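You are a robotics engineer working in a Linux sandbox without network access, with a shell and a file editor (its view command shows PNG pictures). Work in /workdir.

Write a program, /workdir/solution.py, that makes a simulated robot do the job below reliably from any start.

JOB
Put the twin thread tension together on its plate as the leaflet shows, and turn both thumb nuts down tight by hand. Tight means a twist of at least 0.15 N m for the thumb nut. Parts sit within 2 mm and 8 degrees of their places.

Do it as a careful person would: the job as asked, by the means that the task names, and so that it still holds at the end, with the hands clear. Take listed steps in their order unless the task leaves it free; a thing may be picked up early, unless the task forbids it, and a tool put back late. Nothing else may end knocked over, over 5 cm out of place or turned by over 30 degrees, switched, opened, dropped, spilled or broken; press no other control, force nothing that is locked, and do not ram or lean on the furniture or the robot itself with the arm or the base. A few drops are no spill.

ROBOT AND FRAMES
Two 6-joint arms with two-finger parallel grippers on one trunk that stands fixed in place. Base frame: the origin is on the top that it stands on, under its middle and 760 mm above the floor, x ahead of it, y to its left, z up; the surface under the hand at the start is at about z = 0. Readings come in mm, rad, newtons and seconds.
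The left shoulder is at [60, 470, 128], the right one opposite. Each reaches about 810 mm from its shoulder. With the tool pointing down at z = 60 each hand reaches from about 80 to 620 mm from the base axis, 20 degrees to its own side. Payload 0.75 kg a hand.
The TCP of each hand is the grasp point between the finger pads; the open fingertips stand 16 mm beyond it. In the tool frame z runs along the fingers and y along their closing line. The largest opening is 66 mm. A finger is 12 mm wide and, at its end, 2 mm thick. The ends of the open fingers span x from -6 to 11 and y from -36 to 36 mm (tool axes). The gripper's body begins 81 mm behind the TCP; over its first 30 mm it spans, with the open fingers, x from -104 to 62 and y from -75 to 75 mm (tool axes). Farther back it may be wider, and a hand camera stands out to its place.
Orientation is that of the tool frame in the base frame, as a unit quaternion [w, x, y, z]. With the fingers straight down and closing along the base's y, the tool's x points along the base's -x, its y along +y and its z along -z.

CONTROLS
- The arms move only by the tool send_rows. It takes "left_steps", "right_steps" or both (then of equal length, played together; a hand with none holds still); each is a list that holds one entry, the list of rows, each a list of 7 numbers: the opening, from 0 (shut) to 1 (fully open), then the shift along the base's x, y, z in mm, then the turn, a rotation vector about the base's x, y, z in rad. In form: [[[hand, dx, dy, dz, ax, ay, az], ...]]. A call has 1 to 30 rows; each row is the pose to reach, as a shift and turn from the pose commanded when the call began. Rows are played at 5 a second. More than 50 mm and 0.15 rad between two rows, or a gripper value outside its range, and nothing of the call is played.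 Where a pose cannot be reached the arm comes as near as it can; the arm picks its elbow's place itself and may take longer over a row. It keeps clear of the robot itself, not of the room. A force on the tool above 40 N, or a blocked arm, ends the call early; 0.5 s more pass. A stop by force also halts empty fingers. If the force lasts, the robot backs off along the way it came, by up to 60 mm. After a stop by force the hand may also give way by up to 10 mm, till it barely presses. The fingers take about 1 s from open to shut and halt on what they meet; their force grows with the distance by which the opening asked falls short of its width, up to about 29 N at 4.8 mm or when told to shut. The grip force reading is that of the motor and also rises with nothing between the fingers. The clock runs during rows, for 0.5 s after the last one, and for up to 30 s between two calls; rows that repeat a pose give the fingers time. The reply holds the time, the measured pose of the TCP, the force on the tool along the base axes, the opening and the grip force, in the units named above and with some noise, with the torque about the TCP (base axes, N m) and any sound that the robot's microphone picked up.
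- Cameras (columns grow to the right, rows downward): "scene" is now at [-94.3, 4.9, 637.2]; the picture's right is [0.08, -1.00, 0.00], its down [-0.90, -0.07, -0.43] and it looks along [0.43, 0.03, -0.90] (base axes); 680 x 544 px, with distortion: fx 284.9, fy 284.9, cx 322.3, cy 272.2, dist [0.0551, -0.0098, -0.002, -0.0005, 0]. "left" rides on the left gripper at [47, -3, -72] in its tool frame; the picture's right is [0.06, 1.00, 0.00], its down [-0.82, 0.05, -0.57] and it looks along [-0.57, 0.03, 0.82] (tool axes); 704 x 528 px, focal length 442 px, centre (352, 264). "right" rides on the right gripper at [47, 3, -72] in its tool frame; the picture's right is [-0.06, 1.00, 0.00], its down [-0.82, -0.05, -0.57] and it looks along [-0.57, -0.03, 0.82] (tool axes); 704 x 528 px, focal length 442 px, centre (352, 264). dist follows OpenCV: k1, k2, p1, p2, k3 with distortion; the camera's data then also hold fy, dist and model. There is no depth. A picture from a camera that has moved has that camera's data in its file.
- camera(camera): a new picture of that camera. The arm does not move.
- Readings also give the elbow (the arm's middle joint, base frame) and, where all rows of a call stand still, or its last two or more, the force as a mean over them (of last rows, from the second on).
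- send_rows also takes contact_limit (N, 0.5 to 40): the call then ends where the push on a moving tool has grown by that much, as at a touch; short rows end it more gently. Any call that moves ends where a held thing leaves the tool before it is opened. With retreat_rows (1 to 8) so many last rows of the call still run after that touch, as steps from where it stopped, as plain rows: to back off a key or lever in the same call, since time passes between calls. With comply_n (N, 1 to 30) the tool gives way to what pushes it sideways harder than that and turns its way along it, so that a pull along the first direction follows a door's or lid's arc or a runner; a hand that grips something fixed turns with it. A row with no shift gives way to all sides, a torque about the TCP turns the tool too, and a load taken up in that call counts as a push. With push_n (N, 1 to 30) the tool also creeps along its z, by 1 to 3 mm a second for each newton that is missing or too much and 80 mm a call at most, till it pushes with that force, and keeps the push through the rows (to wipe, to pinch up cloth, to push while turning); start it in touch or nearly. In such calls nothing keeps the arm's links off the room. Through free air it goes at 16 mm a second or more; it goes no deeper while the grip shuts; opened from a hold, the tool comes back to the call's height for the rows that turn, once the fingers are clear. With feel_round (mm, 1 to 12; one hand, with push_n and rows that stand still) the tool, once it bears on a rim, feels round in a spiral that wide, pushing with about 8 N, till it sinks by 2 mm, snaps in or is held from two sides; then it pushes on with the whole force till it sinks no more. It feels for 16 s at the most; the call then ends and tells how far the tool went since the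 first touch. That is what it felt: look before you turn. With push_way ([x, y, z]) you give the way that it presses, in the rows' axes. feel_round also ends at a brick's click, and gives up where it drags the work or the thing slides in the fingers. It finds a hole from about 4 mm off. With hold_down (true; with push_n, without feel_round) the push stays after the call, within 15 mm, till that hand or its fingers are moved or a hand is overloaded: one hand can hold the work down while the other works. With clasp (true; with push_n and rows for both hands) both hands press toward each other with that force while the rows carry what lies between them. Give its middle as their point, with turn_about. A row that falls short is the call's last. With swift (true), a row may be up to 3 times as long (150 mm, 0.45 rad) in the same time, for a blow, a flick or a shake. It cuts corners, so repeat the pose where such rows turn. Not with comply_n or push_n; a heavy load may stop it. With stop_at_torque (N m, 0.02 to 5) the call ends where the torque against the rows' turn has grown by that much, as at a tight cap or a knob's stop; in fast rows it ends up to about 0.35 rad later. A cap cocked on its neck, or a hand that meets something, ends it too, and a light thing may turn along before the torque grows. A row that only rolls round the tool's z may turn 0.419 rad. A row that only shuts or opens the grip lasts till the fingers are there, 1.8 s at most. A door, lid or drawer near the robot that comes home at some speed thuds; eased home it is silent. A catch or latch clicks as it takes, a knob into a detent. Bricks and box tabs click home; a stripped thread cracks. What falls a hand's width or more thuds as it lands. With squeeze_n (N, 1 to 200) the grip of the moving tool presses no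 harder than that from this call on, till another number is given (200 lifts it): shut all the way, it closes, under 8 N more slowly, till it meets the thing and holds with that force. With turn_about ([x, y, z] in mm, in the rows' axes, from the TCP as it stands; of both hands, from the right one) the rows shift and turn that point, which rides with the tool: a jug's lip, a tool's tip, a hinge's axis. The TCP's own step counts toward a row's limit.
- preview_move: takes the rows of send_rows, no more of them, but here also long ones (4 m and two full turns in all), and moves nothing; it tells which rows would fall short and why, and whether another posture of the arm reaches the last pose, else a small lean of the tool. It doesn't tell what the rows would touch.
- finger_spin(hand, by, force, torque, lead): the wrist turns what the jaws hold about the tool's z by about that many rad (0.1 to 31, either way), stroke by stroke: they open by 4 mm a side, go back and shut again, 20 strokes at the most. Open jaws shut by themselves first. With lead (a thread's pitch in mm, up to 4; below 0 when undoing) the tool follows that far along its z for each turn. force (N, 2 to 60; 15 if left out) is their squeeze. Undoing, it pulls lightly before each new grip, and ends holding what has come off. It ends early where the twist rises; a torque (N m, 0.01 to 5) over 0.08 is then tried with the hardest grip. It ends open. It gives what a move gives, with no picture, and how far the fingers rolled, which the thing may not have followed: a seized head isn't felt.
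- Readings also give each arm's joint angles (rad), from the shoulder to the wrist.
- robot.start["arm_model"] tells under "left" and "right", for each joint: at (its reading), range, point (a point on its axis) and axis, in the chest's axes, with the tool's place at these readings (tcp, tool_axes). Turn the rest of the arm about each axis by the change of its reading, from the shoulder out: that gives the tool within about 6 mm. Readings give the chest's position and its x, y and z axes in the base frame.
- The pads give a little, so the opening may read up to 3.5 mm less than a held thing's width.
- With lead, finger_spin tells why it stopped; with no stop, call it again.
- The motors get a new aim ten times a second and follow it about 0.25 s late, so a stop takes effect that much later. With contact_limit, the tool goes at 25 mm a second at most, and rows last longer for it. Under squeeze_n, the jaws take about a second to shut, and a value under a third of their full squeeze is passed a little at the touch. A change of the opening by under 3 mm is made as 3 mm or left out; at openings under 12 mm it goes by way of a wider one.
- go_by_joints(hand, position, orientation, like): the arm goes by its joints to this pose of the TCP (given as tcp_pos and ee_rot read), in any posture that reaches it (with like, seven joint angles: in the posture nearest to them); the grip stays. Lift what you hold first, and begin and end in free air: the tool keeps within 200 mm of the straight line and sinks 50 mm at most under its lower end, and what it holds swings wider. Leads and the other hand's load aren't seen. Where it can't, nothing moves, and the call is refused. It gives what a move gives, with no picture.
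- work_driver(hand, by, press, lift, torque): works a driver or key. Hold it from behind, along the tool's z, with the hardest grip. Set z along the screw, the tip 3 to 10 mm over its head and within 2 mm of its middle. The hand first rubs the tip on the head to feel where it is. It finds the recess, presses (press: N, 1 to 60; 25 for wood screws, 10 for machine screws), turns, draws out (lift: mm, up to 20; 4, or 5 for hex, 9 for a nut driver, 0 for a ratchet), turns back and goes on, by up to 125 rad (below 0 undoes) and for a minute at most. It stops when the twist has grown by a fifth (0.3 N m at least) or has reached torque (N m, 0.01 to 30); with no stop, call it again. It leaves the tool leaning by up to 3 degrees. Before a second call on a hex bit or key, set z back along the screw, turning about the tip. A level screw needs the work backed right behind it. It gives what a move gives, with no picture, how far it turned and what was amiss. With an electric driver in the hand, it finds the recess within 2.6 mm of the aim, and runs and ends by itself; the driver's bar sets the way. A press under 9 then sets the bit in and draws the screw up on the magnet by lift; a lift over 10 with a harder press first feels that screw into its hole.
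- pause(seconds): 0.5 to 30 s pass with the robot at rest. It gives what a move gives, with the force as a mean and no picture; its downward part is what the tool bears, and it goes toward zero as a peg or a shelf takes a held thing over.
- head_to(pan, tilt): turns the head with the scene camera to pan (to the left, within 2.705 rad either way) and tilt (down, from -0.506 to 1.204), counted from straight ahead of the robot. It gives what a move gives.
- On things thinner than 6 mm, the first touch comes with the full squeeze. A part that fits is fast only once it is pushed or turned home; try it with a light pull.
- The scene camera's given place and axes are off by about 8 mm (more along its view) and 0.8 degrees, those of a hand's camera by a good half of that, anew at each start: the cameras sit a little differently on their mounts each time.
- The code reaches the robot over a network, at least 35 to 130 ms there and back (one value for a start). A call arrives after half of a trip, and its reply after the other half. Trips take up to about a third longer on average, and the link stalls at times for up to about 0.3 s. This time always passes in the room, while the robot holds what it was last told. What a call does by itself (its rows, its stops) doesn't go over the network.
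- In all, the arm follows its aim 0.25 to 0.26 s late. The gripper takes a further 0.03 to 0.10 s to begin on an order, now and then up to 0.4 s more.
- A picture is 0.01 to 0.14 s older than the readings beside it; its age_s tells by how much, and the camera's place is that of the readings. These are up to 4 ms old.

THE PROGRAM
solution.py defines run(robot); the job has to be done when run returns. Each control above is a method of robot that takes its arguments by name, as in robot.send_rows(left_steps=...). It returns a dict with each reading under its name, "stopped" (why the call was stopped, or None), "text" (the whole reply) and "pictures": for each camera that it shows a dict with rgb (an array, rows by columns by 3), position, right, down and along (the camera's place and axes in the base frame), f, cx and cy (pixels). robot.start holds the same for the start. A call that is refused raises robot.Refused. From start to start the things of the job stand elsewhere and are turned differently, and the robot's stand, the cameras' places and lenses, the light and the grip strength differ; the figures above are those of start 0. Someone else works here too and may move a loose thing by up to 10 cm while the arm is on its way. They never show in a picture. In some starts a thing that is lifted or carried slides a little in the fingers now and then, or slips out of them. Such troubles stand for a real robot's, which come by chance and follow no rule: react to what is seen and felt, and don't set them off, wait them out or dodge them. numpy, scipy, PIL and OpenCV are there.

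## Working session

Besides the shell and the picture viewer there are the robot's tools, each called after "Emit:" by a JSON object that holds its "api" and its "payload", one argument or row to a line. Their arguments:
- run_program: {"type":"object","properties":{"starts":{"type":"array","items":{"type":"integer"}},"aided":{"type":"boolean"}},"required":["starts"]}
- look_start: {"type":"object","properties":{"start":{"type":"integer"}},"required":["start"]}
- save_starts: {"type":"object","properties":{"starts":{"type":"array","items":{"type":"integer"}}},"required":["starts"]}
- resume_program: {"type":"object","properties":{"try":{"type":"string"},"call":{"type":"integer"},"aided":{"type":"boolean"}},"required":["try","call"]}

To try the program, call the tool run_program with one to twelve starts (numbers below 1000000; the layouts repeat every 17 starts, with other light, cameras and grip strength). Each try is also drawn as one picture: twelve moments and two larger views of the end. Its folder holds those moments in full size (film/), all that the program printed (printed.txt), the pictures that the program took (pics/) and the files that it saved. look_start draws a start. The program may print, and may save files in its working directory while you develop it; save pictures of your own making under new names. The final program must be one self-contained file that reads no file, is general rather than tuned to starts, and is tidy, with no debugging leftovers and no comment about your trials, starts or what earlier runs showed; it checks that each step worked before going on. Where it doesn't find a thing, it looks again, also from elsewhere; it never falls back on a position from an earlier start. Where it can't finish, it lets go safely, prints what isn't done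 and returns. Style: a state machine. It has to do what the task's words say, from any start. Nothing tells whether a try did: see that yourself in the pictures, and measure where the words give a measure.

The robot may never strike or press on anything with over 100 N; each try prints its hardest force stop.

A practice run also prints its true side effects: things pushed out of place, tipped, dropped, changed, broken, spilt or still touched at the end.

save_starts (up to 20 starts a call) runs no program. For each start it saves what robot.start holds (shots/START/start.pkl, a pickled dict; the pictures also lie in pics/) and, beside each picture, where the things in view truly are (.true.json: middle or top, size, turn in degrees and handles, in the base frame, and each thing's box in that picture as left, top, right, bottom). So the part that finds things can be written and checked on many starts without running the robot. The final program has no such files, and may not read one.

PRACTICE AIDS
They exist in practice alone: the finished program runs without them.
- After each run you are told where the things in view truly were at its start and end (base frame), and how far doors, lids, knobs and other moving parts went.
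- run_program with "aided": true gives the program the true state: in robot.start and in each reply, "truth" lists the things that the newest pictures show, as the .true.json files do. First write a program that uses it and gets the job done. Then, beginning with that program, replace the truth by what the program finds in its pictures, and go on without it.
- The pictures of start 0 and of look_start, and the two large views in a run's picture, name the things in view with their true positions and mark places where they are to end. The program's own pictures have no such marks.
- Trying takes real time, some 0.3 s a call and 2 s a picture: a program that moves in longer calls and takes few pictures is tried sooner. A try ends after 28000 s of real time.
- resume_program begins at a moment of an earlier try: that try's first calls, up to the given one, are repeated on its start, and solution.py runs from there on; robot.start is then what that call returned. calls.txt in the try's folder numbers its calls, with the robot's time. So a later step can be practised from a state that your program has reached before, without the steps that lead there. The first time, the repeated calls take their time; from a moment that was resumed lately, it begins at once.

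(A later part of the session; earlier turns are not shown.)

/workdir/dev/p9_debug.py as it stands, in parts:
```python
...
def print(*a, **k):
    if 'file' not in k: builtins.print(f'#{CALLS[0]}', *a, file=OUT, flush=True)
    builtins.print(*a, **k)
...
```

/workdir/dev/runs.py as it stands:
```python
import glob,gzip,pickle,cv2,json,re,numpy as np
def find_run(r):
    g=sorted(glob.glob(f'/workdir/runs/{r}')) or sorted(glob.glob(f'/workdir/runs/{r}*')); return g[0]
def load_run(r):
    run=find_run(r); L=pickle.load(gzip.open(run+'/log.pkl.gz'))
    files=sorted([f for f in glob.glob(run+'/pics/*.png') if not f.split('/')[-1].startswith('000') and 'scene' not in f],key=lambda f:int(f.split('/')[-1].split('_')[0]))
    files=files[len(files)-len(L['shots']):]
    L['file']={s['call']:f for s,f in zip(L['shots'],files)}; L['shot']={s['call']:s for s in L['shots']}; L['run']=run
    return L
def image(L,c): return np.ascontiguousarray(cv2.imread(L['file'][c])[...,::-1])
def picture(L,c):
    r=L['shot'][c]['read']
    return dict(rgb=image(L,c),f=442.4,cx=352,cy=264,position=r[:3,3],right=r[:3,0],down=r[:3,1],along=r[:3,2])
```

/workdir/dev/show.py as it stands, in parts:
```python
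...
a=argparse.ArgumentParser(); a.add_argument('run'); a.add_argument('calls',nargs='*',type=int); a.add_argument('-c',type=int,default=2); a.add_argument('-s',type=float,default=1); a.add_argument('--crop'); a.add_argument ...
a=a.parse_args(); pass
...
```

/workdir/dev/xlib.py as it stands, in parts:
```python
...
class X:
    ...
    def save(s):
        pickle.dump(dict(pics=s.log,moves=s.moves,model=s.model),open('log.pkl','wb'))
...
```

Emit:
{"api": "run_program", "payload": {
  "starts": [8,0,5,1]
}}

```text
start 8: the program ran to its end; ended at 810 s after 595 calls; force stops 0; side effects: none; picture: runs/014_start8/film.png
truly, at the start (base frame, mm): felt pad middle [235.0, 109.0, 24.0], turned -73.0 degrees; tension disc middle [215.0, 176.0, 24.0], turned -73.0 degrees; tension disc middle [302.0, 130.0, 24.0], turned -73.0 degrees; tension spring middle [282.0, 197.0, 33.0], turned -73.0 degrees; felt pad middle [295.0, -336.0, 24.0], turned -86.0 degrees; tension disc middle [220.0, -271.0, 24.0], turned -86.0 degrees; tension disc middle [290.0, -266.0, 24.0], turned -86.0 degrees; tension spring middle [225.0, -340.0, 33.0], turned -86.0 degrees; thumb nut middle [220.0, 267.0, 8.0], turned 21.0 degrees; thumb nut middle [50.0, -341.0, 8.0], turned 36.0 degrees; leaflet middle [475.0, -107.0, 133.0], turned -84.0 degrees; peg board middle [259.0, 153.0, 14.0], turned -73.0 degrees; peg board middle [257.0, -303.0, 14.0], turned -86.0 degrees
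truly, at the end (base frame, mm): felt pad middle [280.0, -34.0, 48.0], turned -52.0 degrees; tension disc middle [280.0, -35.0, 56.0], turned 39.0 degrees; tension disc middle [280.0, -34.0, 52.0], turned 47.0 degrees; tension spring middle [280.0, -34.0, 69.0], turned -6.0 degrees; felt pad middle [280.0, -106.0, 48.0], turned -89.0 degrees; tension disc middle [280.0, -106.0, 56.0], turned -132.0 degrees; tension disc middle [280.0, -106.0, 52.0], turned -81.0 degrees; tension spring middle [280.0, -106.0, 69.0], turned -89.0 degrees; thumb nut middle [280.0, -34.0, 87.0], turned 27.0 degrees; thumb nut middle [50.0, -341.0, 8.0], turned 36.0 degrees; peg board middle [257.0, -303.0, 14.0], turned -86.0 degrees; peg board middle [259.0, 152.0, 14.0], turned -73.0 degrees; leaflet middle [475.0, -107.0, 133.0], turned -84.0 degrees; large red heel lift middle [237.0, -730.0, 23.0], turned -90.0 degrees
27] tool tilt [0.05 0.16]
TWIST 0.06326656648970518 [-0.   -0.04 -0.01 -0.    0.01 -0.01] 27.0
NUT [ 0.36  0.11 -5.24] [-0.16 -0.14] in tool [-0.89 -0.91 21.98] tool tilt [-0.25  0.05]
TWIST 0.0742354088388442 [-0.   -0.05 -0.    0.   -0.01 -0.01] 27.3
NUT [ 0.17  0.14 -5.52] [-0.06  0.18] in tool [ 1.19  1.75 22.4 ] tool tilt [ 0.22 -0.55]
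TWIST 0.04807361689663824 [-0.   -0.05 -0.    0.   -0.01 -0.01] 27.3
NUT [ 0.5   0.17 -6.38] [-0.49  0.2 ] in tool [ 1.66  1.4  19.04] tool tilt [ 0.36 -0.3 ]
TWIST 0.0512952771688005 [ 0.   -0.05 -0.   -0.    0.01 -0.01] 27.0
NUT [ 0.19  0.11 -6.64] [-0.34  0.1 ] in tool [-1.47 -1.39 22.89] tool tilt [0.08 0.47]
TWIST 0.043981369023877996 [-0.   -0.05 -0.   -0.   -0.   -0.  ] 27.3
NUT [ 0.44  0.13 -7.32] [-0.33  0.23] in tool [ 0.06  0.3  23.14] tool tilt [ 0.17 -0.1 ]
TWIST 0.017000876615165937 [-0.   -0.05 -0.    0.   -0.   -0.01] 27.6
NUT [ 0.2   0.12 -7.45] [-0.02  0.12] in tool [ 0.74 -0.13 20.58] tool tilt [0.16 0.27]
TWIST 0.023179944883314357 [-0.   -0.05 -0.    0.   -0.   -0.01] 27.0
NUT [ 0.2   0.15 -8.  ] [0.04 0.06] in tool [ 0.1   0.25 22.43] tool tilt [0.09 0.03]
TWIST 0.0764459798329507 [-0.   -0.02  0.01  0.   -0.01 -0.01] 27.0
NUT [ 0.25  0.2  -7.96] [-0.04  0.09] in tool [ 0.02 -0.57  6.49] tool tilt [-0.59  1.36]
TWIST 0.06844307282575447 [ 0.   -0.05 -0.01  0.    0.01 -0.01] 27.6
NUT [ 0.34  0.04 -8.66] [0.5  0.28] in tool [-1.54 -0.77 21.02] tool tilt [-0.21  0.41]
the left arm was stopped: stopped in row 27 (left hand): the torque grew by the amount asked; the commanded pose is now the measured one
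TWIST -0.18194402798600698 [0. 0. 0. 0. 0. 0.] 26.7
TWIST 0.12377398498783676 [-0.   -0.    0.01  0.   -0.01 -0.02] -0.1413883275430196
TWIST 0.2804574448186495 [ 0.   -0.    0.   -0.   -0.   -0.03] -0.14925029134663453
TWIST 0.31911508593316357 [ 0.   -0.    0.   -0.   -0.   -0.03] -0.1691347113001803
NUT [-0.19 -0.4  -9.34] [-0.5  -0.18] in tool [-0.02 -0.22 16.77] tool tilt [-0.02  0.87]
SEATED left thumb nut [ 0.08 -0.51 -1.55] 0.6808510638297872
right thumb nut: no grasp reaches it
right thumb nut: the fingers did not close on it
right thumb nut: no grasp reaches it
right thumb nut: 1.1515151515151516 is not a number from 0 to 1
right thumb nut: 1.1515151515151516 is not a number from 0 to 1
right thumb nut: 1.1515151515151516 is not a number from 0 to 1
right thumb nut: 1.1515151515151516 is not a number from 0 to 1
right thumb nut: 1.1515151515151516 is not a number from 0 to 1
cpu 122 calls 595

start 0: the program ran to its end; ended at 1002 s after 596 calls; force stops 0; side effects: none; picture: runs/014_start0/film.png
truly, at the start (base frame, mm): felt pad middle [163.0, 237.0, 24.0], turned -92.0 degrees; tension disc middle [165.0, 307.0, 24.0], turned -92.0 degrees; tension disc middle [233.0, 235.0, 24.0], turned -92.0 degrees; tension spring middle [235.0, 305.0, 33.0], turned -92.0 degrees; felt pad middle [263.0, -183.0, 24.0], turned -76.0 degrees; tension disc middle [178.0, -133.0, 24.0], turned -76.0 degrees; tension disc middle [246.0, -115.0, 24.0], turned -76.0 degrees; tension spring middle [195.0, -200.0, 33.0], turned -76.0 degrees; thumb nut middle [133.0, 111.0, 8.0], turned 0.0 degrees; thumb nut middle [153.0, -292.0, 8.0], turned 61.0 degrees; leaflet middle [457.0, 20.0, 133.0], turned -99.0 degrees; peg board middle [220.0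, -158.0, 14.0], turned -76.0 degrees; peg board middle [199.0, 271.0, 14.0], turned -92.0 degrees
truly, at the end (base frame, mm): felt pad middle [230.0, 66.0, 48.0], turned 46.0 degrees; tension disc middle [230.0, 66.0, 56.0], turned -43.0 degrees; tension disc middle [230.0, 66.0, 52.0], turned -41.0 degrees; tension spring middle [230.0, 66.0, 69.0], turned 3.0 degrees; felt pad middle [230.0, -6.0, 48.0], turned 180.0 degrees; tension disc middle [230.0, -6.0, 56.0], turned 135.0 degrees; tension spring middle [230.0, -6.0, 69.0], turned -96.0 degrees; thumb nut middle [230.0, 66.0, 87.0], turned 76.0 degrees; thumb nut middle [230.0, -6.0, 87.0], turned -45.0 degrees; peg board middle [199.0, 271.0, 14.0], turned -92.0 degrees; peg board middle [221.0, -157.0, 14.0], turned -76.0 degrees; large red heel lift middle [187.0, -630.0, 23.0], turned -90.0 degrees; leaflet middle [399.0, -640.0, 133.0], turned -90.0 degrees; large brown heel lift middle [185.0, -720.0, 23.0], turned -90.0 degrees; lift board middle [188.0, -720.0, 10.0], turned -90.0 degrees; leaflet middle [457.0, 20.0, 133.0], turned -99.0 degrees
5] [-0.13 -0.35] in tool [-0.11  0.24 19.78] tool tilt [ 0.01 -1.73]
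TWIST 0.04810181992174169 [-0.   -0.04  0.   -0.    0.03  0.01] 27.0
NUT [-0.06 -0.27 -3.28] [-0.3  -0.27] in tool [-2.42  2.76 19.25] tool tilt [-0.64 -1.02]
TWIST 0.060675636039661446 [ 0.   -0.04 -0.   -0.   -0.01  0.  ] 27.0
NUT [-0.26 -0.22 -3.6 ] [-0.2  -0.43] in tool [-0.86 -1.04 18.03] tool tilt [-0.21  0.07]
TWIST 0.04389160865064443 [ 0.   -0.03 -0.   -0.   -0.02  0.  ] 27.5
NUT [-0.44 -0.28 -3.97] [-0.12 -0.34] in tool [ 1.1  -2.42 23.05] tool tilt [0.29 0.76]
TWIST 0.09183414679012816 [-0.   -0.04  0.   -0.01  0.02  0.  ] 27.0
NUT [-0.29 -0.26 -4.64] [-0.36 -0.22] in tool [ 1.74  2.43 15.88] tool tilt [-0.38 -0.88]
TWIST 0.06288632506142458 [ 0.   -0.04 -0.    0.   -0.01  0.  ] 27.0
NUT [-0.4  -0.25 -4.96] [-0.16 -0.39] in tool [ 0.01 -1.22 19.36] tool tilt [0.05 0.02]
TWIST 0.08238278989580992 [ 0.   -0.03 -0.    0.   -0.01  0.01] 27.3
NUT [-0.09 -0.28 -5.74] [-0.59 -0.08] in tool [-0.78 -0.61 20.9 ] tool tilt [-0.02 -0.05]
TWIST 0.027314287713476038 [ 0.   -0.04 -0.    0.   -0.01  0.  ] 27.5
NUT [-0.35 -0.25 -5.88] [-0.25 -0.41] in tool [ 0.47 -1.14 17.55] tool tilt [-0.   -0.17]
TWIST 0.047882873326261406 [ 0.   -0.04  0.    0.   -0.02  0.01] 27.3
NUT [-0.12 -0.3  -6.66] [-0.67 -0.1 ] in tool [-0.71 -0.76 18.89] tool tilt [ 0.01 -0.23]
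TWIST 0.013682232420340404 [ 0.   -0.03 -0.    0.   -0.01  0.01] 27.0
NUT [-0.09 -0.25 -7.07] [-0.66 -0.27] in tool [-0.54 -1.39 20.13] tool tilt [0.13 0.05]
TWIST 0.048392214808579394 [-0.   -0.03  0.   -0.01  0.01  0.  ] 27.3
NUT [-0.39 -0.22 -7.43] [-0.32 -0.48] in tool [ 1.02  1.15 22.22] tool tilt [-0.2  -0.33]
TWIST 0.042598287586906855 [ 0.   -0.05 -0.   -0.   -0.01  0.  ] 27.5
NUT [-0.17 -0.27 -7.96] [-0.74 -0.32] in tool [ 0.32  0.02 18.04] tool tilt [-0.08 -0.56]
TWIST 0.06912176331008452 [ 0.   -0.04 -0.   -0.   -0.    0.01] 27.0
NUT [-0.32 -0.23 -8.3 ] [-0.21 -0.44] in tool [-0.34  0.21 20.38] tool tilt [-0.25 -0.38]
the right arm was stopped: stopped in row 26 (right hand): the torque grew by the amount asked; the commanded pose is now the measured one
TWIST -0.1036466606119044 [0. 0. 0. 0. 0. 0.] 27.3
TWIST 0.09713951233569171 [-0.   -0.    0.    0.   -0.    0.02] 2.2680019180010422
TWIST 0.317847219860738 [ 0.   -0.    0.   -0.   -0.    0.04] 2.271191556071459
NUT [-0.13 -0.36 -9.32] [-0.27 -0.53] in tool [ 0.21 -0.33 22.53] tool tilt [-0.07 -0.69]
SEATED right thumb nut [-0.01 -0.17 -0.54] 0.9183673469387755
cpu 140 calls 596

start 5: the program ran to its end; ended at 658 s after 407 calls; force stops 0; side effects: none; picture: runs/014_start5/film.png
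truly, at the start (base frame, mm): felt pad middle [268.0, 154.0, 24.0], turned -102.0 degrees; tension disc middle [283.0, 222.0, 24.0], turned -102.0 degrees; tension disc middle [336.0, 139.0, 24.0], turned -102.0 degrees; tension spring middle [351.0, 207.0, 33.0], turned -102.0 degrees; felt pad middle [332.0, -276.0, 24.0], turned -80.0 degrees; tension disc middle [250.0, -219.0, 24.0], turned -80.0 degrees; tension disc middle [319.0, -207.0, 24.0], turned -80.0 degrees; tension spring middle [263.0, -288.0, 33.0], turned -80.0 degrees; thumb nut middle [301.0, 305.0, 8.0], turned 85.0 degrees; thumb nut middle [93.0, -340.0, 8.0], turned 176.0 degrees; peg board middle [310.0, 180.0, 14.0], turned -102.0 degrees; leaflet middle [525.0, 36.0, 133.0], turned -94.0 degrees; peg board middle [291.0, -247.0, 14.0], turned -80.0 degrees
truly, at the end (base frame, mm): felt pad middle [280.0, -34.0, 48.0], turned -41.0 degrees; tension disc middle [280.0, -35.0, 56.0], turned -86.0 degrees; tension spring middle [280.0, -34.0, 69.0], turned -10.0 degrees; felt pad middle [280.0, -106.0, 48.0], turned -164.0 degrees; tension disc middle [280.0, -106.0, 56.0], turned -134.0 degrees; tension spring middle [280.0, -106.0, 69.0], turned -87.0 degrees; thumb nut middle [301.0, 305.0, 8.0], turned 85.0 degrees; thumb nut middle [93.0, -340.0, 8.0], turned 176.0 degrees; peg board middle [310.0, 180.0, 14.0], turned -103.0 degrees; peg board middle [291.0, -247.0, 14.0], turned -80.0 degrees; leaflet middle [525.0, 36.0, 133.0], turned -94.0 degrees; large red heel lift middle [237.0, -730.0, 23.0], turned -90.0 degrees; leaflet middle [449.0, -740.0, 133.0], turned -90.0 degrees
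SEATED left felt pad [ 0.32 -0.32 -0.75] 0.9344262295081968
SEATED right felt pad [ 0.32 -0.04 -0.3 ] 0.9032258064516129
SEATED left tension disc [-0.34 -0.29  1.22] 0.953125
SEATED right tension disc [0.16 0.11 0.45] 0.7567567567567568
left tension disc: the plate is not where it was expected
SEATED left tension disc [-0.34 -0.39  2.33] 0.7647058823529411
SEATED right tension disc [-0.17  0.2   0.3 ] 0.9324324324324325
SEATED left tension spring [ 0.51 -0.32 -0.79] 0.8205128205128205
SEATED right tension spring [0.44 0.02 0.53] 0.8695652173913043
left thumb nut: it is not where it was expected
left thumb nut: it is not where it was expected
left thumb nut: it is not where it was expected
left thumb nut: it is not where it was expected
left thumb nut: it is not where it was expected
left thumb nut: it is not where it was expected
left thumb nut: it is not where it was expected
left thumb nut: it is not where it was expected
cpu 105 calls 407

start 1: the program ran to its end; ended at 977 s after 587 calls; force stops 0; side effects: none; picture: runs/014_start1/film.png
truly, at the start (base frame, mm): felt pad middle [82.0, 133.0, 24.0], turned -119.0 degrees; tension disc middle [117.0, 194.0, 24.0], turned -119.0 degrees; tension disc middle [144.0, 99.0, 24.0], turned -119.0 degrees; tension spring middle [178.0, 160.0, 33.0], turned -119.0 degrees; felt pad middle [193.0, -280.0, 24.0], turned -97.0 degrees; tension disc middle [132.0, -202.0, 24.0], turned -97.0 degrees; tension disc middle [202.0, -211.0, 24.0], turned -97.0 degrees; tension spring middle [124.0, -272.0, 33.0], turned -97.0 degrees; thumb nut middle [154.0, 27.0, 8.0], turned -90.0 degrees; thumb nut middle [286.0, -247.0, 8.0], turned 2.0 degrees; leaflet middle [478.0, 22.0, 133.0],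 turned -81.0 degrees; peg board middle [163.0, -241.0, 14.0], turned -97.0 degrees; peg board middle [130.0, 146.0, 14.0], turned -119.0 degrees; leaflet middle [399.0, -690.0, 133.0], turned -90.0 degrees
truly, at the end (base frame, mm): felt pad middle [230.0, 16.0, 48.0], turned -41.0 degrees; tension disc middle [230.0, 16.0, 56.0], turned -41.0 degrees; tension disc middle [230.0, 16.0, 52.0], turned -41.0 degrees; tension spring middle [230.0, 16.0, 69.0], turned -41.0 degrees; felt pad middle [230.0, -56.0, 48.0], turned -135.0 degrees; tension disc middle [230.0, -56.0, 56.0], turned 135.0 degrees; tension spring middle [230.0, -56.0, 69.0], turned -180.0 degrees; thumb nut middle [230.0, 16.0, 87.0], turned -94.0 degrees; thumb nut middle [230.0, -56.0, 87.0], turned -113.0 degrees; peg board middle [163.0, -241.0, 14.0], turned -97.0 degrees; peg board middle [130.0, 146.0, 14.0], turned -119.0 degrees; large red heel lift middle [187.0, -680.0, 23.0], turned -90.0 degrees; leaflet middle [399.0, -690.0, 133.0], turned -90.0 degrees; large brown heel lift middle [185.0, -770.0, 23.0], turned -90.0 degrees
-0.34] in tool [-2.19 -0.22 19.78] tool tilt [-0.3  -0.45]
TWIST 0.05389590974585733 [-0.   -0.01 -0.01 -0.    0.01  0.  ] 27.0
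NUT [ 0.52 -0.27 -4.62] [ 0.09 -0.34] in tool [-0.56  0.82 16.23] tool tilt [-0.58 -0.84]
TWIST 0.03929047317122931 [-0.   -0.01 -0.01 -0.    0.01 -0.  ] 27.6
NUT [ 0.33 -0.24 -4.65] [ 0.41 -0.44] in tool [-0.51  1.08 15.66] tool tilt [-0.66 -1.01]
TWIST 0.0953369647795758 [ 0.   -0.01 -0.01  0.   -0.01  0.01] 27.2
NUT [ 0.56 -0.3  -5.45] [ 0.33 -0.3 ] in tool [-1.55 -1.64 15.51] tool tilt [-0.48 -0.51]
TWIST 0.06695225485941254 [-0.   -0.04 -0.01 -0.    0.01  0.  ] 26.8
NUT [ 0.19 -0.22 -5.52] [ 0.26 -0.56] in tool [-0.06  0.7  17.74] tool tilt [-0.27 -0.76]
TWIST 0.07385292206169079 [-0.   -0.03 -0.01 -0.    0.01  0.01] 27.4
NUT [ 0.34 -0.25 -6.31] [ 0.11 -0.37] in tool [ 0.07  1.03 19.81] tool tilt [-0.25 -0.61]
TWIST 0.017746542244459044 [ 0.   -0.03 -0.01  0.01 -0.01  0.  ] 27.6
NUT [ 0.52 -0.18 -6.8 ] [ 0.13 -0.39] in tool [-1.55 -1.74 21.75] tool tilt [-0.16 -0.  ]
TWIST 0.05186622246130035 [-0.   -0.01 -0.01  0.   -0.01  0.  ] 27.0
NUT [ 0.42 -0.29 -7.25] [ 0.04 -0.32] in tool [ 0.77 -0.99 16.32] tool tilt [-0.29 -0.63]
TWIST 0.022948868419105813 [ 0.   -0.01 -0.01  0.   -0.    0.  ] 26.8
NUT [ 0.57 -0.32 -7.74] [ 0.16 -0.41] in tool [-2.57 -0.84 16.16] tool tilt [-0.62 -1.06]
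TWIST 0.06697177260896128 [-0.   -0.01 -0.01 -0.    0.    0.  ] 27.2
NUT [ 0.69 -0.2  -8.37] [-0.15 -0.76] in tool [-0.16  0.93 15.75] tool tilt [-0.8  -1.31]
TWIST 0.07712664275985658 [-0.   -0.03 -0.01  0.   -0.01  0.  ] 27.6
NUT [ 0.16 -0.2  -8.44] [ 0.44 -0.55] in tool [ 0.99 -0.78 19.73] tool tilt [-0.1  -0.34]
the right arm was stopped: stopped in row 21 (right hand): the torque grew by the amount asked; the commanded pose is now the measured one
TWIST -0.23246987843313818 [0. 0. 0. 0. 0. 0.] 26.8
TWIST 0.11559086163053851 [-0.    0.   -0.    0.    0.    0.02] 1.7700081009659068
TWIST 0.23426527760843188 [-0.    0.   -0.   -0.   -0.    0.04] 1.7750162612599356
TWIST 0.2430594890646058 [-0.    0.   -0.    0.    0.    0.04] 1.7933635832730102
TWIST 0.2853523579782895 [ 0.    0.   -0.   -0.   -0.    0.04] 1.810749547347256
TWIST 0.28511434923290263 [-0.    0.   -0.    0.    0.    0.04] 1.8331959576049959
TWIST 0.3125804143675669 [-0.    0.   -0.    0.    0.    0.04] 1.85577756647087
NUT [ 0.32  0.02 -8.61] [0.44 0.04] in tool [ 3.99 -0.24 16.18] tool tilt [-0.24 -1.74]
SEATED right thumb nut [ 0.35  0.02 -0.08] 0.851063829787234
cpu 140 calls 587
```

```bash
cd /workdir; grep -n "left thumb nut seek_on_table" runs/014_start5/trace.txt | head -2; awk '/left thumb nut seek_on_table/{c++} c==1' runs/014_start5/trace.txt | cut -c1-220 | head -20; echo; awk '/right thumb nut seek_on_table/{c++} c>=1' runs/014_start8/trace.txt | grep -v preview_move | cut -c1-240 | head -60;  awk '/right thumb nut seek_on_table/{c++} c>=1' runs/014_start8/trace.txt | grep -c preview_move
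```

```text
561:== #317 left thumb nut seek_on_table t=434.8
578:== #329 left thumb nut seek_on_table t=527.2
== #317 left thumb nut seek_on_table t=434.8
   #318 preview_move every row is in reach
   #319 l move n=21 daim [   33   423   -44     4  -372 -1458] dq [   28   405   -45     3  -362 -1462] lead [ 2 -4  4  0 -3 -3] at [299.5 310.1 115.3] F [0.2 1.  4.6] w 66.0 err [ 1.32 -1.33  0.32]
   #320 fit outline 0.96/17 at [294.59 302.71 -35.31] moved [ -3.57  -8.75 -35.31] tilt [-0.01  0.12]
   #321 preview_move every row is in reach
== #321 left thumb nut take t=511.7
   #322 l move n=6 daim [  32  179  145   -3 -324    0] dq [  32  173  146   -5 -318    0] lead [ 2  1  4  2 -9 -3] at [295.6 302.6  28.1] F [ 1.7 -0.2  5. ] w 44.8 err [ 1.   -0.12  1.44]
   #323 fit outline 0.44/16 at [295.1  302.   -32.61] moved [ 0.51 -0.71  2.7 ] tilt [-0.01  0.12]
#323 left thumb nut: it is not where it was expected
== #323 left thumb nut retreat t=514.3
   #324 l move n=1 daim [ 0 -2 -4  0  5  0] dq [2 2 0 0 0 3] lead [-1 -2 -1  2 -4 -6] at [295.  302.3  27.5] F [-3.2  3.8  0.9] w 44.8 err 
   #325 l set_f n=1 daim [0 0 0 0 0 0] dq [ 0  0 -1  3  1 -1] lead [ 0 -2 -1  0 -5 -5] at [294.9 302.   27.6] F [-1.4  1.2 -1. ] w 55.2 err 
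   #326 l move n=12 daim [   0 -232 -248    2  453    2] dq [   1 -208 -239    1  453   -3] lead [ -1 -26  -9   0  -5   0] at [294.4 301.7 151.1] F [ 0.6 -1.9 -6.4] w 55.2 err [-0.49 -0.31  1.08]
   #327 go_by_joints 
   #328 l move n=19 daim [ -66 -395  142   -2  234 1463] dq [ -57 -379  141   -6  231 1466] lead [ -9 -15   0   3   3  -3] at [219.2 370.3 200.4] F [ 6.5 -6.3  2.4] w 66.0 err [-0.78  0.27  0.38]
== #328 left thumb nut survey t=527.2
   #329 scene

== #488 right thumb nut seek_on_table t=482.5
#488 right thumb nut: no grasp reaches it
== #488 right thumb nut retreat t=482.5
   #489 r move n=1 daim [-1  2 -2 -1  0  0] dq [ -2 -14   7   2   4  -2] lead [ 4 -3 -6  0 -3  0] at [ 217.7 -372.6  201. ] F [-0.9 -0.9 -2. ] w 37.8 err 
   #490 r set_f n=1 daim [0 0 0 0 0 0] dq [0 0 0 0 0 0] lead [ 3 -3 -5  0 -3  0] at [ 217.7 -372.5  201.1] F [-0.5  0.3 -0.4] w 47.7 err 
   #491 r move n=2 daim [-1  0  0  0  0  0] dq [-1  1 -1  0  0 -1] lead [ 3 -4 -4  0 -3  1] at [ 218.  -372.5  201.2] F [ 0.7 -1.3 -0.3] w 47.7 err [ 0.3 -0.   0.1]
   #492 go_by_joints 
   #493 r move n=2 daim [  9  12 -15  -3 -12   7] dq [ 4 12 -2 -1 -7  4] lead [  4   0 -14  -3  -5   2] at [ 219.8 -370.5  199.5] F [-5.  -5.6 -3.8] w 65.7 err [-0.19 -0.48 -0.5 ]
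== #493 right thumb nut survey t=769.4
   #494 scene
== #494 right thumb nut seek_on_table t=769.4
   #523 r move n=25 daim [1901  215  191  188 -148   30] dq [1901  209  178  178 -148   30] lead [ 4  5  0  7 -4  2] at [ -98.8 -385.5  112.9] F [0.2 0.  5. ] w 65.7 err [1.2  0.75 0.38]
   #524 fit outline 0.76/13 at [-137.38 -382.49   -1.33] moved [-39.98  14.51  -1.33] tilt [-0.01 -0.  ]
== #546 right thumb nut take t=778.5
   #547 r move n=14 daim [ 265  311 -100 -188 -157 -595] dq [ 265  320 -102 -177 -159 -589] lead [ 4 -3  2 -4 -2 -3] at [-148.1 -377.7   57.6] F [-1.   1.3  6.1] w 44.7 err [-0.65  0.3  -0.57]
   #548 fit outline 0.69/6 at [-129.98 -373.68   -1.33] moved [7.4  8.81 0.  ] tilt [-0.02  0.01]
   #549 r move n=6 daim [ -43   86   59  -13 -146  -31] dq [ -39   85   58  -12 -140  -33] lead [ 0 -1  4 -5 -8 -2] at [-140.5 -369.2   20.5] F [-1.9 -0.1  6. ] w 44.7 err [-0.35 -0.03  0.34]
   #550 fit outline 1.00/8 at [-124.77 -370.78   -1.33] moved [5.21 2.9  0.  ] tilt [-0.02  0.02]
   #551 r move n=2 daim [-18   2  16  -6 -19 -14] dq [-18   2  17  -6 -18 -17] lead [ 1 -1  3 -5 -8  1] at [-134.9 -366.2   16.5] F [-2.4 -0.4  5.5] w 44.7 err [-0.03  0.11  0.36]
   #552 r set_f n=1 daim [0 0 0 0 0 0] dq [-1 -1  6 -4 -8  1] lead [ 2  0 -3 -1 -1  0] at [-133.9 -365.7   15.5] F [1.1 0.1 3.1] w 0.0 err 
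#552 right thumb nut: the fingers did not close on it
== #552 right thumb nut retreat t=790.4
   #553 r move n=1 daim [0 0 0 0 0 0] dq [ 0  0  1  0 -1  0] lead [ 1  0 -3 -1  0  0] at [-133.8 -365.8   15.4] F [1.9 0.1 2.3] w 0.0 err 
   #554 r set_f n=1 daim [0 0 0 0 0 0] dq [0 1 0 0 1 1] lead [ 1 -1 -3  0 -1 -1] at [-133.5 -365.9   15.3] F [0.5 0.  1.8] w 45.6 err 
   #555 r move n=13 daim [   0 -282 -249    5  508  -12] dq [   3 -254 -237    4  500   -3] lead [ -2 -29 -15   1   7  -9] at [-134.1 -366.6  147.4] F [-2.   0.8 -7.4] w 45.6 err [-0.58 -0.66 -2.63]
   #556 go_by_joints 
   #558 r move n=32 daim [-2111  -361    67    19   -32   612] dq [-2103  -367    84    13   -27   611] lead [ -8   7 -18   6  -3   2] at [ 218.5 -370.7  199.5] F [-6.8 -3.3 -4.2] w 66.0 err [-1.46 -0.66 -0.48]
== #558 right thumb nut survey t=805.5
   #559 scene
== #559 right thumb nut seek_on_table t=805.5
#589 right thumb nut: no grasp reaches it
== #589 right thumb nut retreat t=805.5
   #590 r move n=1 daim [ 6 -7  6 -4  0  0] dq [ 0  2 -4  2 -1  4] lead [-2 -1 -8  0 -2 -2] at [ 219.4 -369.6  200.5] F [-0.2 -1.7  1.1] w 66.0 err 
   #591 r set_f n=1 daim [0 0 0 0 0 0] dq [0 0 0 0 0 0] lead [-2 -1 -8  0 -2 -2] at [ 219.4 -369.6  200.5] F [-0.2 -1.7  1.1] w 66.0 err 
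#591 right thumb nut: 1.1515151515151516 is not a number from 0 to 1
== #591 right thumb nut retreat t=810.0
   #592 r move n=1 daim [0 0 0 0 0 0] dq [0 0 0 0 0 0] lead [-2 -1 -8  0 -2 -2] at [ 219.4 -369.6  200.5] F [-0.2 -1.7  1.1] w 66.0 err 
#592 right thumb nut: 1.1515151515151516 is not a number from 0 to 1
== #592 right thumb nut retreat t=810.0
   #593 r move n=1 daim [0 0 0 0 0 0] dq [0 0 0 0 0 0] lead [-2 -1 -8  0 -2 -2] at [ 219.4 -369.6  200.5] F [-0.2 -1.7  1.1] w 66.0 err 
#593 right thumb nut: 1.1515151515151516 is not a number from 0 to 1
== #593 right thumb nut retreat t=810.0
   #594 r move n=1 daim [0 0 0 0 0 0] dq [0 0 0 0 0 0] lead [-2 -1 -8  0 -2 -2] at [ 219.4 -369.6  200.5] F [-0.2 -1.7  1.1] w 66.0 err 
#594 right thumb nut: 1.1515151515151516 is not a number from 0 to 1
== #594 right thumb nut retreat t=810.0
   #595 r move n=1 daim [0 0 0 0 0 0] dq [0 0 0 0 0 0] lead [-2 -1 -8  0 -2 -2] at [ 219.4 -369.6  200.5] F [-0.2 -1.7  1.1] w 66.0 err 
#595 right thumb nut: 1.1515151515151516 is not a number from 0 to 1
#595 cpu 122 calls 595
80
```

```bash
cd /workdir; grep -B14 -A12 "the plate is not where" runs/014_start5/trace.txt | cut -c1-220
```

```text
   #173 fit plate_outline 0.79/82 at [274.52 -67.05  -2.3 ] moved [-0.14 -0.14  0.18] tilt [ 0.23 -1.15]
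   #173 OFFSET [0.74 0.22 2.88] tilt [ 0.47 -0.31] grip [ 2.98  0.04 13.31] [-0.48 -0.71]
   #174 l nudge n=2 daim [0 5 0 0 0 0] dq [-1  2 10  0 -8 -1] lead [  0   0 -17  -1   8   2] at [277.4 -32.3  98.7] F [ 2.3 -3.9  4.2] w 28.8 err 
   #175 fit outline 0.92/44 at [274.29 -32.02  85.49] moved [-0.02 -0.    0.06] tilt [ 0.89 -1.71]
   #175 fit plate_outline 0.79/76 at [274.76 -66.99  -2.47] moved [ 0.24  0.06 -0.17] tilt [ 0.25 -1.2 ]
   #175 OFFSET [ 0.56  0.82 -1.2 ] tilt [ 0.61 -0.53] grip [ 2.99  0.04 13.24] [-0.54 -0.76]
   #176 l nudge n=2 daim [0 5 0 0 0 0] dq [  1  18 -16   0  13   1] lead [ -1 -13  -1  -1  -6   2] at [277.1 -32.5  93.6] F [-7.9 18.8 -3.5] w 28.8 err 
   #177 fit outline 0.98/51 at [273.92 -32.05  80.39] moved [ 0.   -0.02 -0.02] tilt [ 1.18 -2.37]
   #177 fit plate_outline 0.77/66 at [274.58 -67.04  -2.5 ] moved [-0.18 -0.05 -0.03] tilt [ 0.23 -1.28]
   #177 OFFSET [ 0.41  0.84 -6.31] tilt [ 0.9  -1.13] grip [ 2.99  0.02 13.26] [-0.49 -0.61]
== #177 left tension disc lower t=291.1
   #178 l move n=6 daim [  4  15  50   0 -58   2] dq [  0   7  52   2 -62  -2] lead [ 3 -4 -3 -3 -2  6] at [277.4 -33.5  74.3] F [ 1.2 -0.8  4.9] w 28.8 err [ 0.77 -0.6   0.24]
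   #179 fit outline 0.82/43 at [274.27 -33.1   61.02] moved [ 0.04  0.02 -0.05] tilt [ 1.01 -2.08]
   #179 fit plate_outline 0.56/29 at [274.82 -67.37  -2.63] moved [ 0.24 -0.34 -0.13] tilt [ 0.44 -1.16]
#179 left tension disc: the plate is not where it was expected
== #179 left tension disc retreat t=294.1
   #180 l move n=8 daim [  -1    0 -272    1  240   -3] dq [   2   -2 -256   -2  232    0] lead [  0  -2 -19   1   6   4] at [277.1 -34.2 151.5] F [-8.8 20.  -7.4] w 28.8 err [-0.3  -0.72  1.53]
   #181 go_by_joints 
== #181 left tension disc bring t=298.4
   #182 l move n=3 daim [  4 -56 106  -6 -91   6] dq [  3 -15 116  -4 -91   3] lead [  2 -47 -11  -4   1   3] at [276.2 -33.8 121.8] F [ 10.2 -22.6   3.7] w 28.8 err [-0.42  0.04 -6.16]
   #183 fit outline 1.00/52 at [273.12 -33.52 108.63] moved [-0.07  0.    0.1 ] tilt [ 0.82 -1.97]
   #183 fit plate_outline 0.80/105 at [274.32 -67.15  -2.32] moved [-0.26 -0.11  0.18] tilt [ 0.24 -1.14]
   #183 OFFSET [-0.39 -0.13 21.86] tilt [ 0.54 -0.85] grip [ 3.01  0.04 13.22] [-0.59 -0.78]
== #183 left tension disc thread t=299.8
   #184 l move n=3 daim [  1 -19 102  -2 -91   1] dq [  1  -7  76  -3 -73   0] lead [  2 -60  15  -3 -17   4] at [276.4 -34.2 102.7] F [  9.3 -22.2   2.3] w 28.8 err [ 0.02 -0.92 -5.31]
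   #185 l nudge n=2 daim [  0 -10   0   0   0   0] dq [  1 -12  11  -3 -11   1] lead [  1 -57   4   1  -6   4] at [276.8 -34.3 106.1] F [ 4.  -9.8 -3.7] w 28.8 err 
   #186 fit outline 0.98/52 at [273.91 -34.18  92.83] moved [ 0.02 -0.   -0.05] tilt [ 0.15 -1.37]
```

```bash
cd /workdir; python dev/show.py 014_start5 320 323 179 -c 3 -s 0.8 -o /tmp/b.png; ls runs/014_start8/pics | grep scene; python - <<'E'
import cv2,glob,numpy as np
f=sorted(glob.glob('/workdir/runs/014_start8/pics/*scene.png'))
b=cv2.imread('/tmp/b.png'); r=np.hstack([cv2.imread(x) for x in f[1:3]]); r=cv2.resize(r,(b.shape[1],int(r.shape[0]*b.shape[1]/r.shape[1])))
cv2.imwrite('/tmp/a.png',np.vstack([b,r]))
E
```

```text
000_scene.json
000_scene.png
008_scene.json
008_scene.png
545_scene.json
545_scene.png
610_scene.json
610_scene.png
```

View /tmp/a.png

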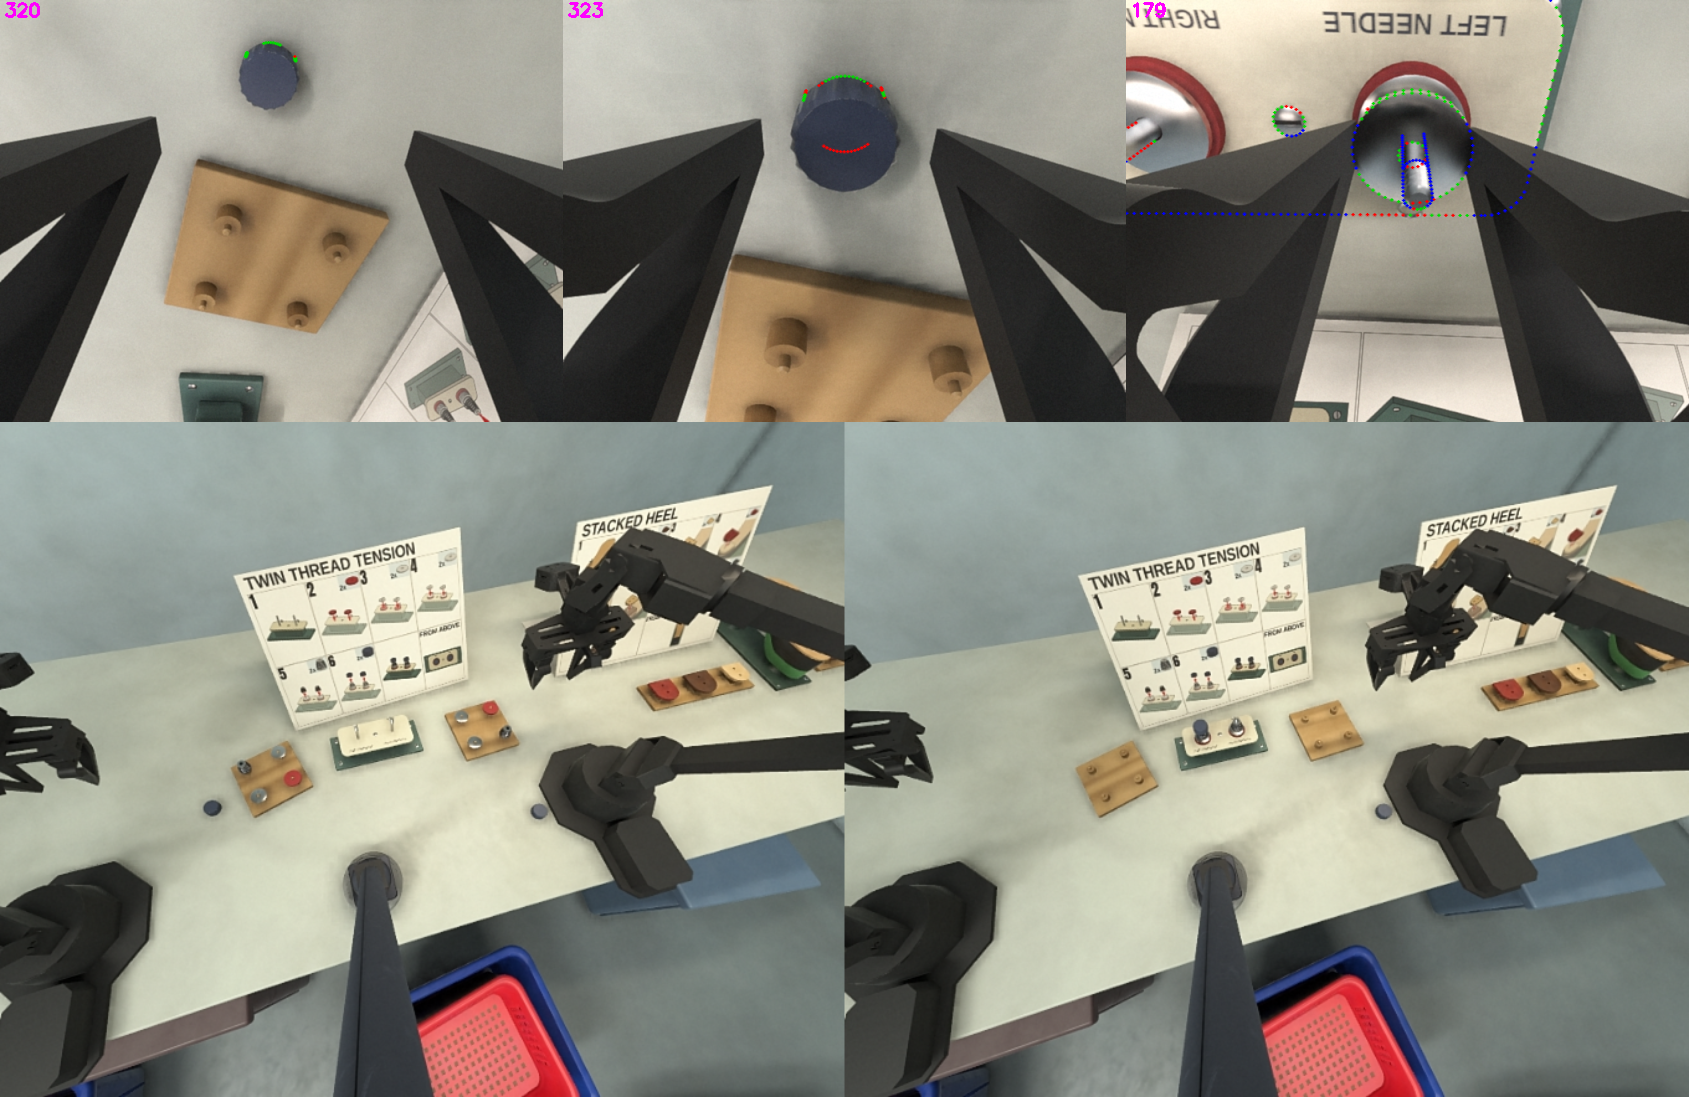

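```bash
cd /workdir; awk '/right thumb nut seek_on_table/{c++} c==1' runs/014_start8/trace.txt | grep preview_move | cut -c1-200 | head -40 | awk 'NR%3==1'; python - <<'E'
import sys; sys.path.insert(0,'/workdir/dev')
from runs import *
np.set_printoptions(precision=1,suppress=True,linewidth=200)
L=load_run('014_start8')
for s in L['states']:
    if s['name']=='retreat': print(np.array(s['rest']['part'][1])[:3,3], s['stations'][1][2]['shift'])
import glob
rows=[]
for r in glob.glob('/workdir/runs/014*'):
    L=load_run(r.split('/')[-1])
    for m in L['moves']:
        if m['who']=='move' and m['n']>2 and not any(k in m['tag'] for k in('lower','tighten','start_nut')):
            side=1 if m['arm']=='left' else -1
            reach=np.hypot(m['tcp'][0]-60,abs(m['tcp'][1])-470)
            d=m['aims'][-1]-m['aims'][-2]
            rows.append((int(r.split('start')[1]),side,reach,*d,*(m['aims'][-1]-m['got']),*m['got']))
R=np.array(rows); np.save('/tmp/R.npy',R)
for j,name in enumerate('base shoulder elbow forearm wrist roll'.split()):
    for sg in (-1,1):
        out=f'{name:9s}{sg:+d} '
        for lo,hi in ((100,230),(230,300),(300,370),(370,440),(440,500),(500,600)):
            k=(R[:,3+j]*sg>0.006)&(R[:,2]>lo)&(R[:,2]<=hi); v=R[k,9+j]*1000
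            out+=f'| {np.median(v):6.1f}±{v.std():4.1f} ({len(v):3d})' if len(v) else '|'+' '*18
        print(out)
E
```

```text
[224.6 261.    0. ] ('arr', [0.6051460733063436, -8.997698077365953, 0.0])
[-124.8 -370.8   -1.3] ('arr', [0.6051460733063436, -8.997698077365953, 0.0])
[ -97.4 -557.     0. ] ('arr', [0.6051460733063436, -8.997698077365953, 0.0])
[ -97.4 -557.     0. ] ('arr', [0.6051460733063436, -8.997698077365953, 0.0])
[ -97.4 -557.     0. ] ('arr', [0.6051460733063436, -8.997698077365953, 0.0])
[ -97.4 -557.     0. ] ('arr', [0.6051460733063436, -8.997698077365953, 0.0])
[ -97.4 -557.     0. ] ('arr', [0.6051460733063436, -8.997698077365953, 0.0])
base     -1 |   -4.2± 7.2 ( 54)|                  |                  |                  |   -3.7± 1.0 (  4)|                  
base     +1 |    3.2± 3.2 (  9)|    4.2± 2.9 (  9)|    2.9± 2.2 ( 11)|    3.1± 1.9 (  9)|    2.2± 1.9 ( 23)|                  
shoulder -1 |  -18.2± 4.8 ( 65)|  -28.2± 2.9 ( 17)|  -32.7± 2.6 ( 14)|  -37.8± 2.2 ( 16)|  -43.0± 7.4 ( 16)|                  
shoulder +1 |    4.6± 3.1 ( 22)|    2.2± 2.8 ( 47)|    0.3± 3.0 ( 39)|   -1.5± 3.0 ( 31)|   -4.4± 4.9 ( 56)|                  
elbow    -1 |  -13.2± 2.4 (  6)|  -15.2± 3.7 ( 24)|  -14.7± 3.1 ( 11)|  -17.3± 4.7 ( 17)|  -14.2± 8.9 ( 67)|                  
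elbow    +1 |    1.8± 9.0 ( 65)|    2.1± 2.4 ( 38)|    0.1± 2.7 ( 28)|    0.1± 3.4 ( 25)|    0.9± 6.1 ( 37)|                  
forearm  -1 |                  |                  |                  |   -4.2± 0.0 (  1)|   -3.8± 0.0 (  1)|                  
forearm  +1 |    6.2± 0.0 (  1)|                  |                  |                  |                  |                  
wrist    -1 |   -5.5± 3.1 ( 27)|   -4.6± 3.9 ( 47)|   -2.0± 2.6 ( 31)|   -4.3± 3.1 ( 25)|   -3.1± 4.9 ( 37)|                  
wrist    +1 |    2.9± 6.9 ( 62)|    2.7± 4.0 ( 17)|    5.3± 1.7 ( 14)|    5.7± 4.1 ( 24)|    3.5± 5.1 ( 68)|                  
roll     -1 |   -3.5±10.6 ( 65)|   -0.6± 4.3 (  9)|   -5.1± 3.6 ( 11)|                  |                  |                  
roll     +1 |    4.4± 4.8 (  9)|                  |                  |    2.7± 3.3 ( 10)|    2.0± 3.1 ( 36)|                  
```

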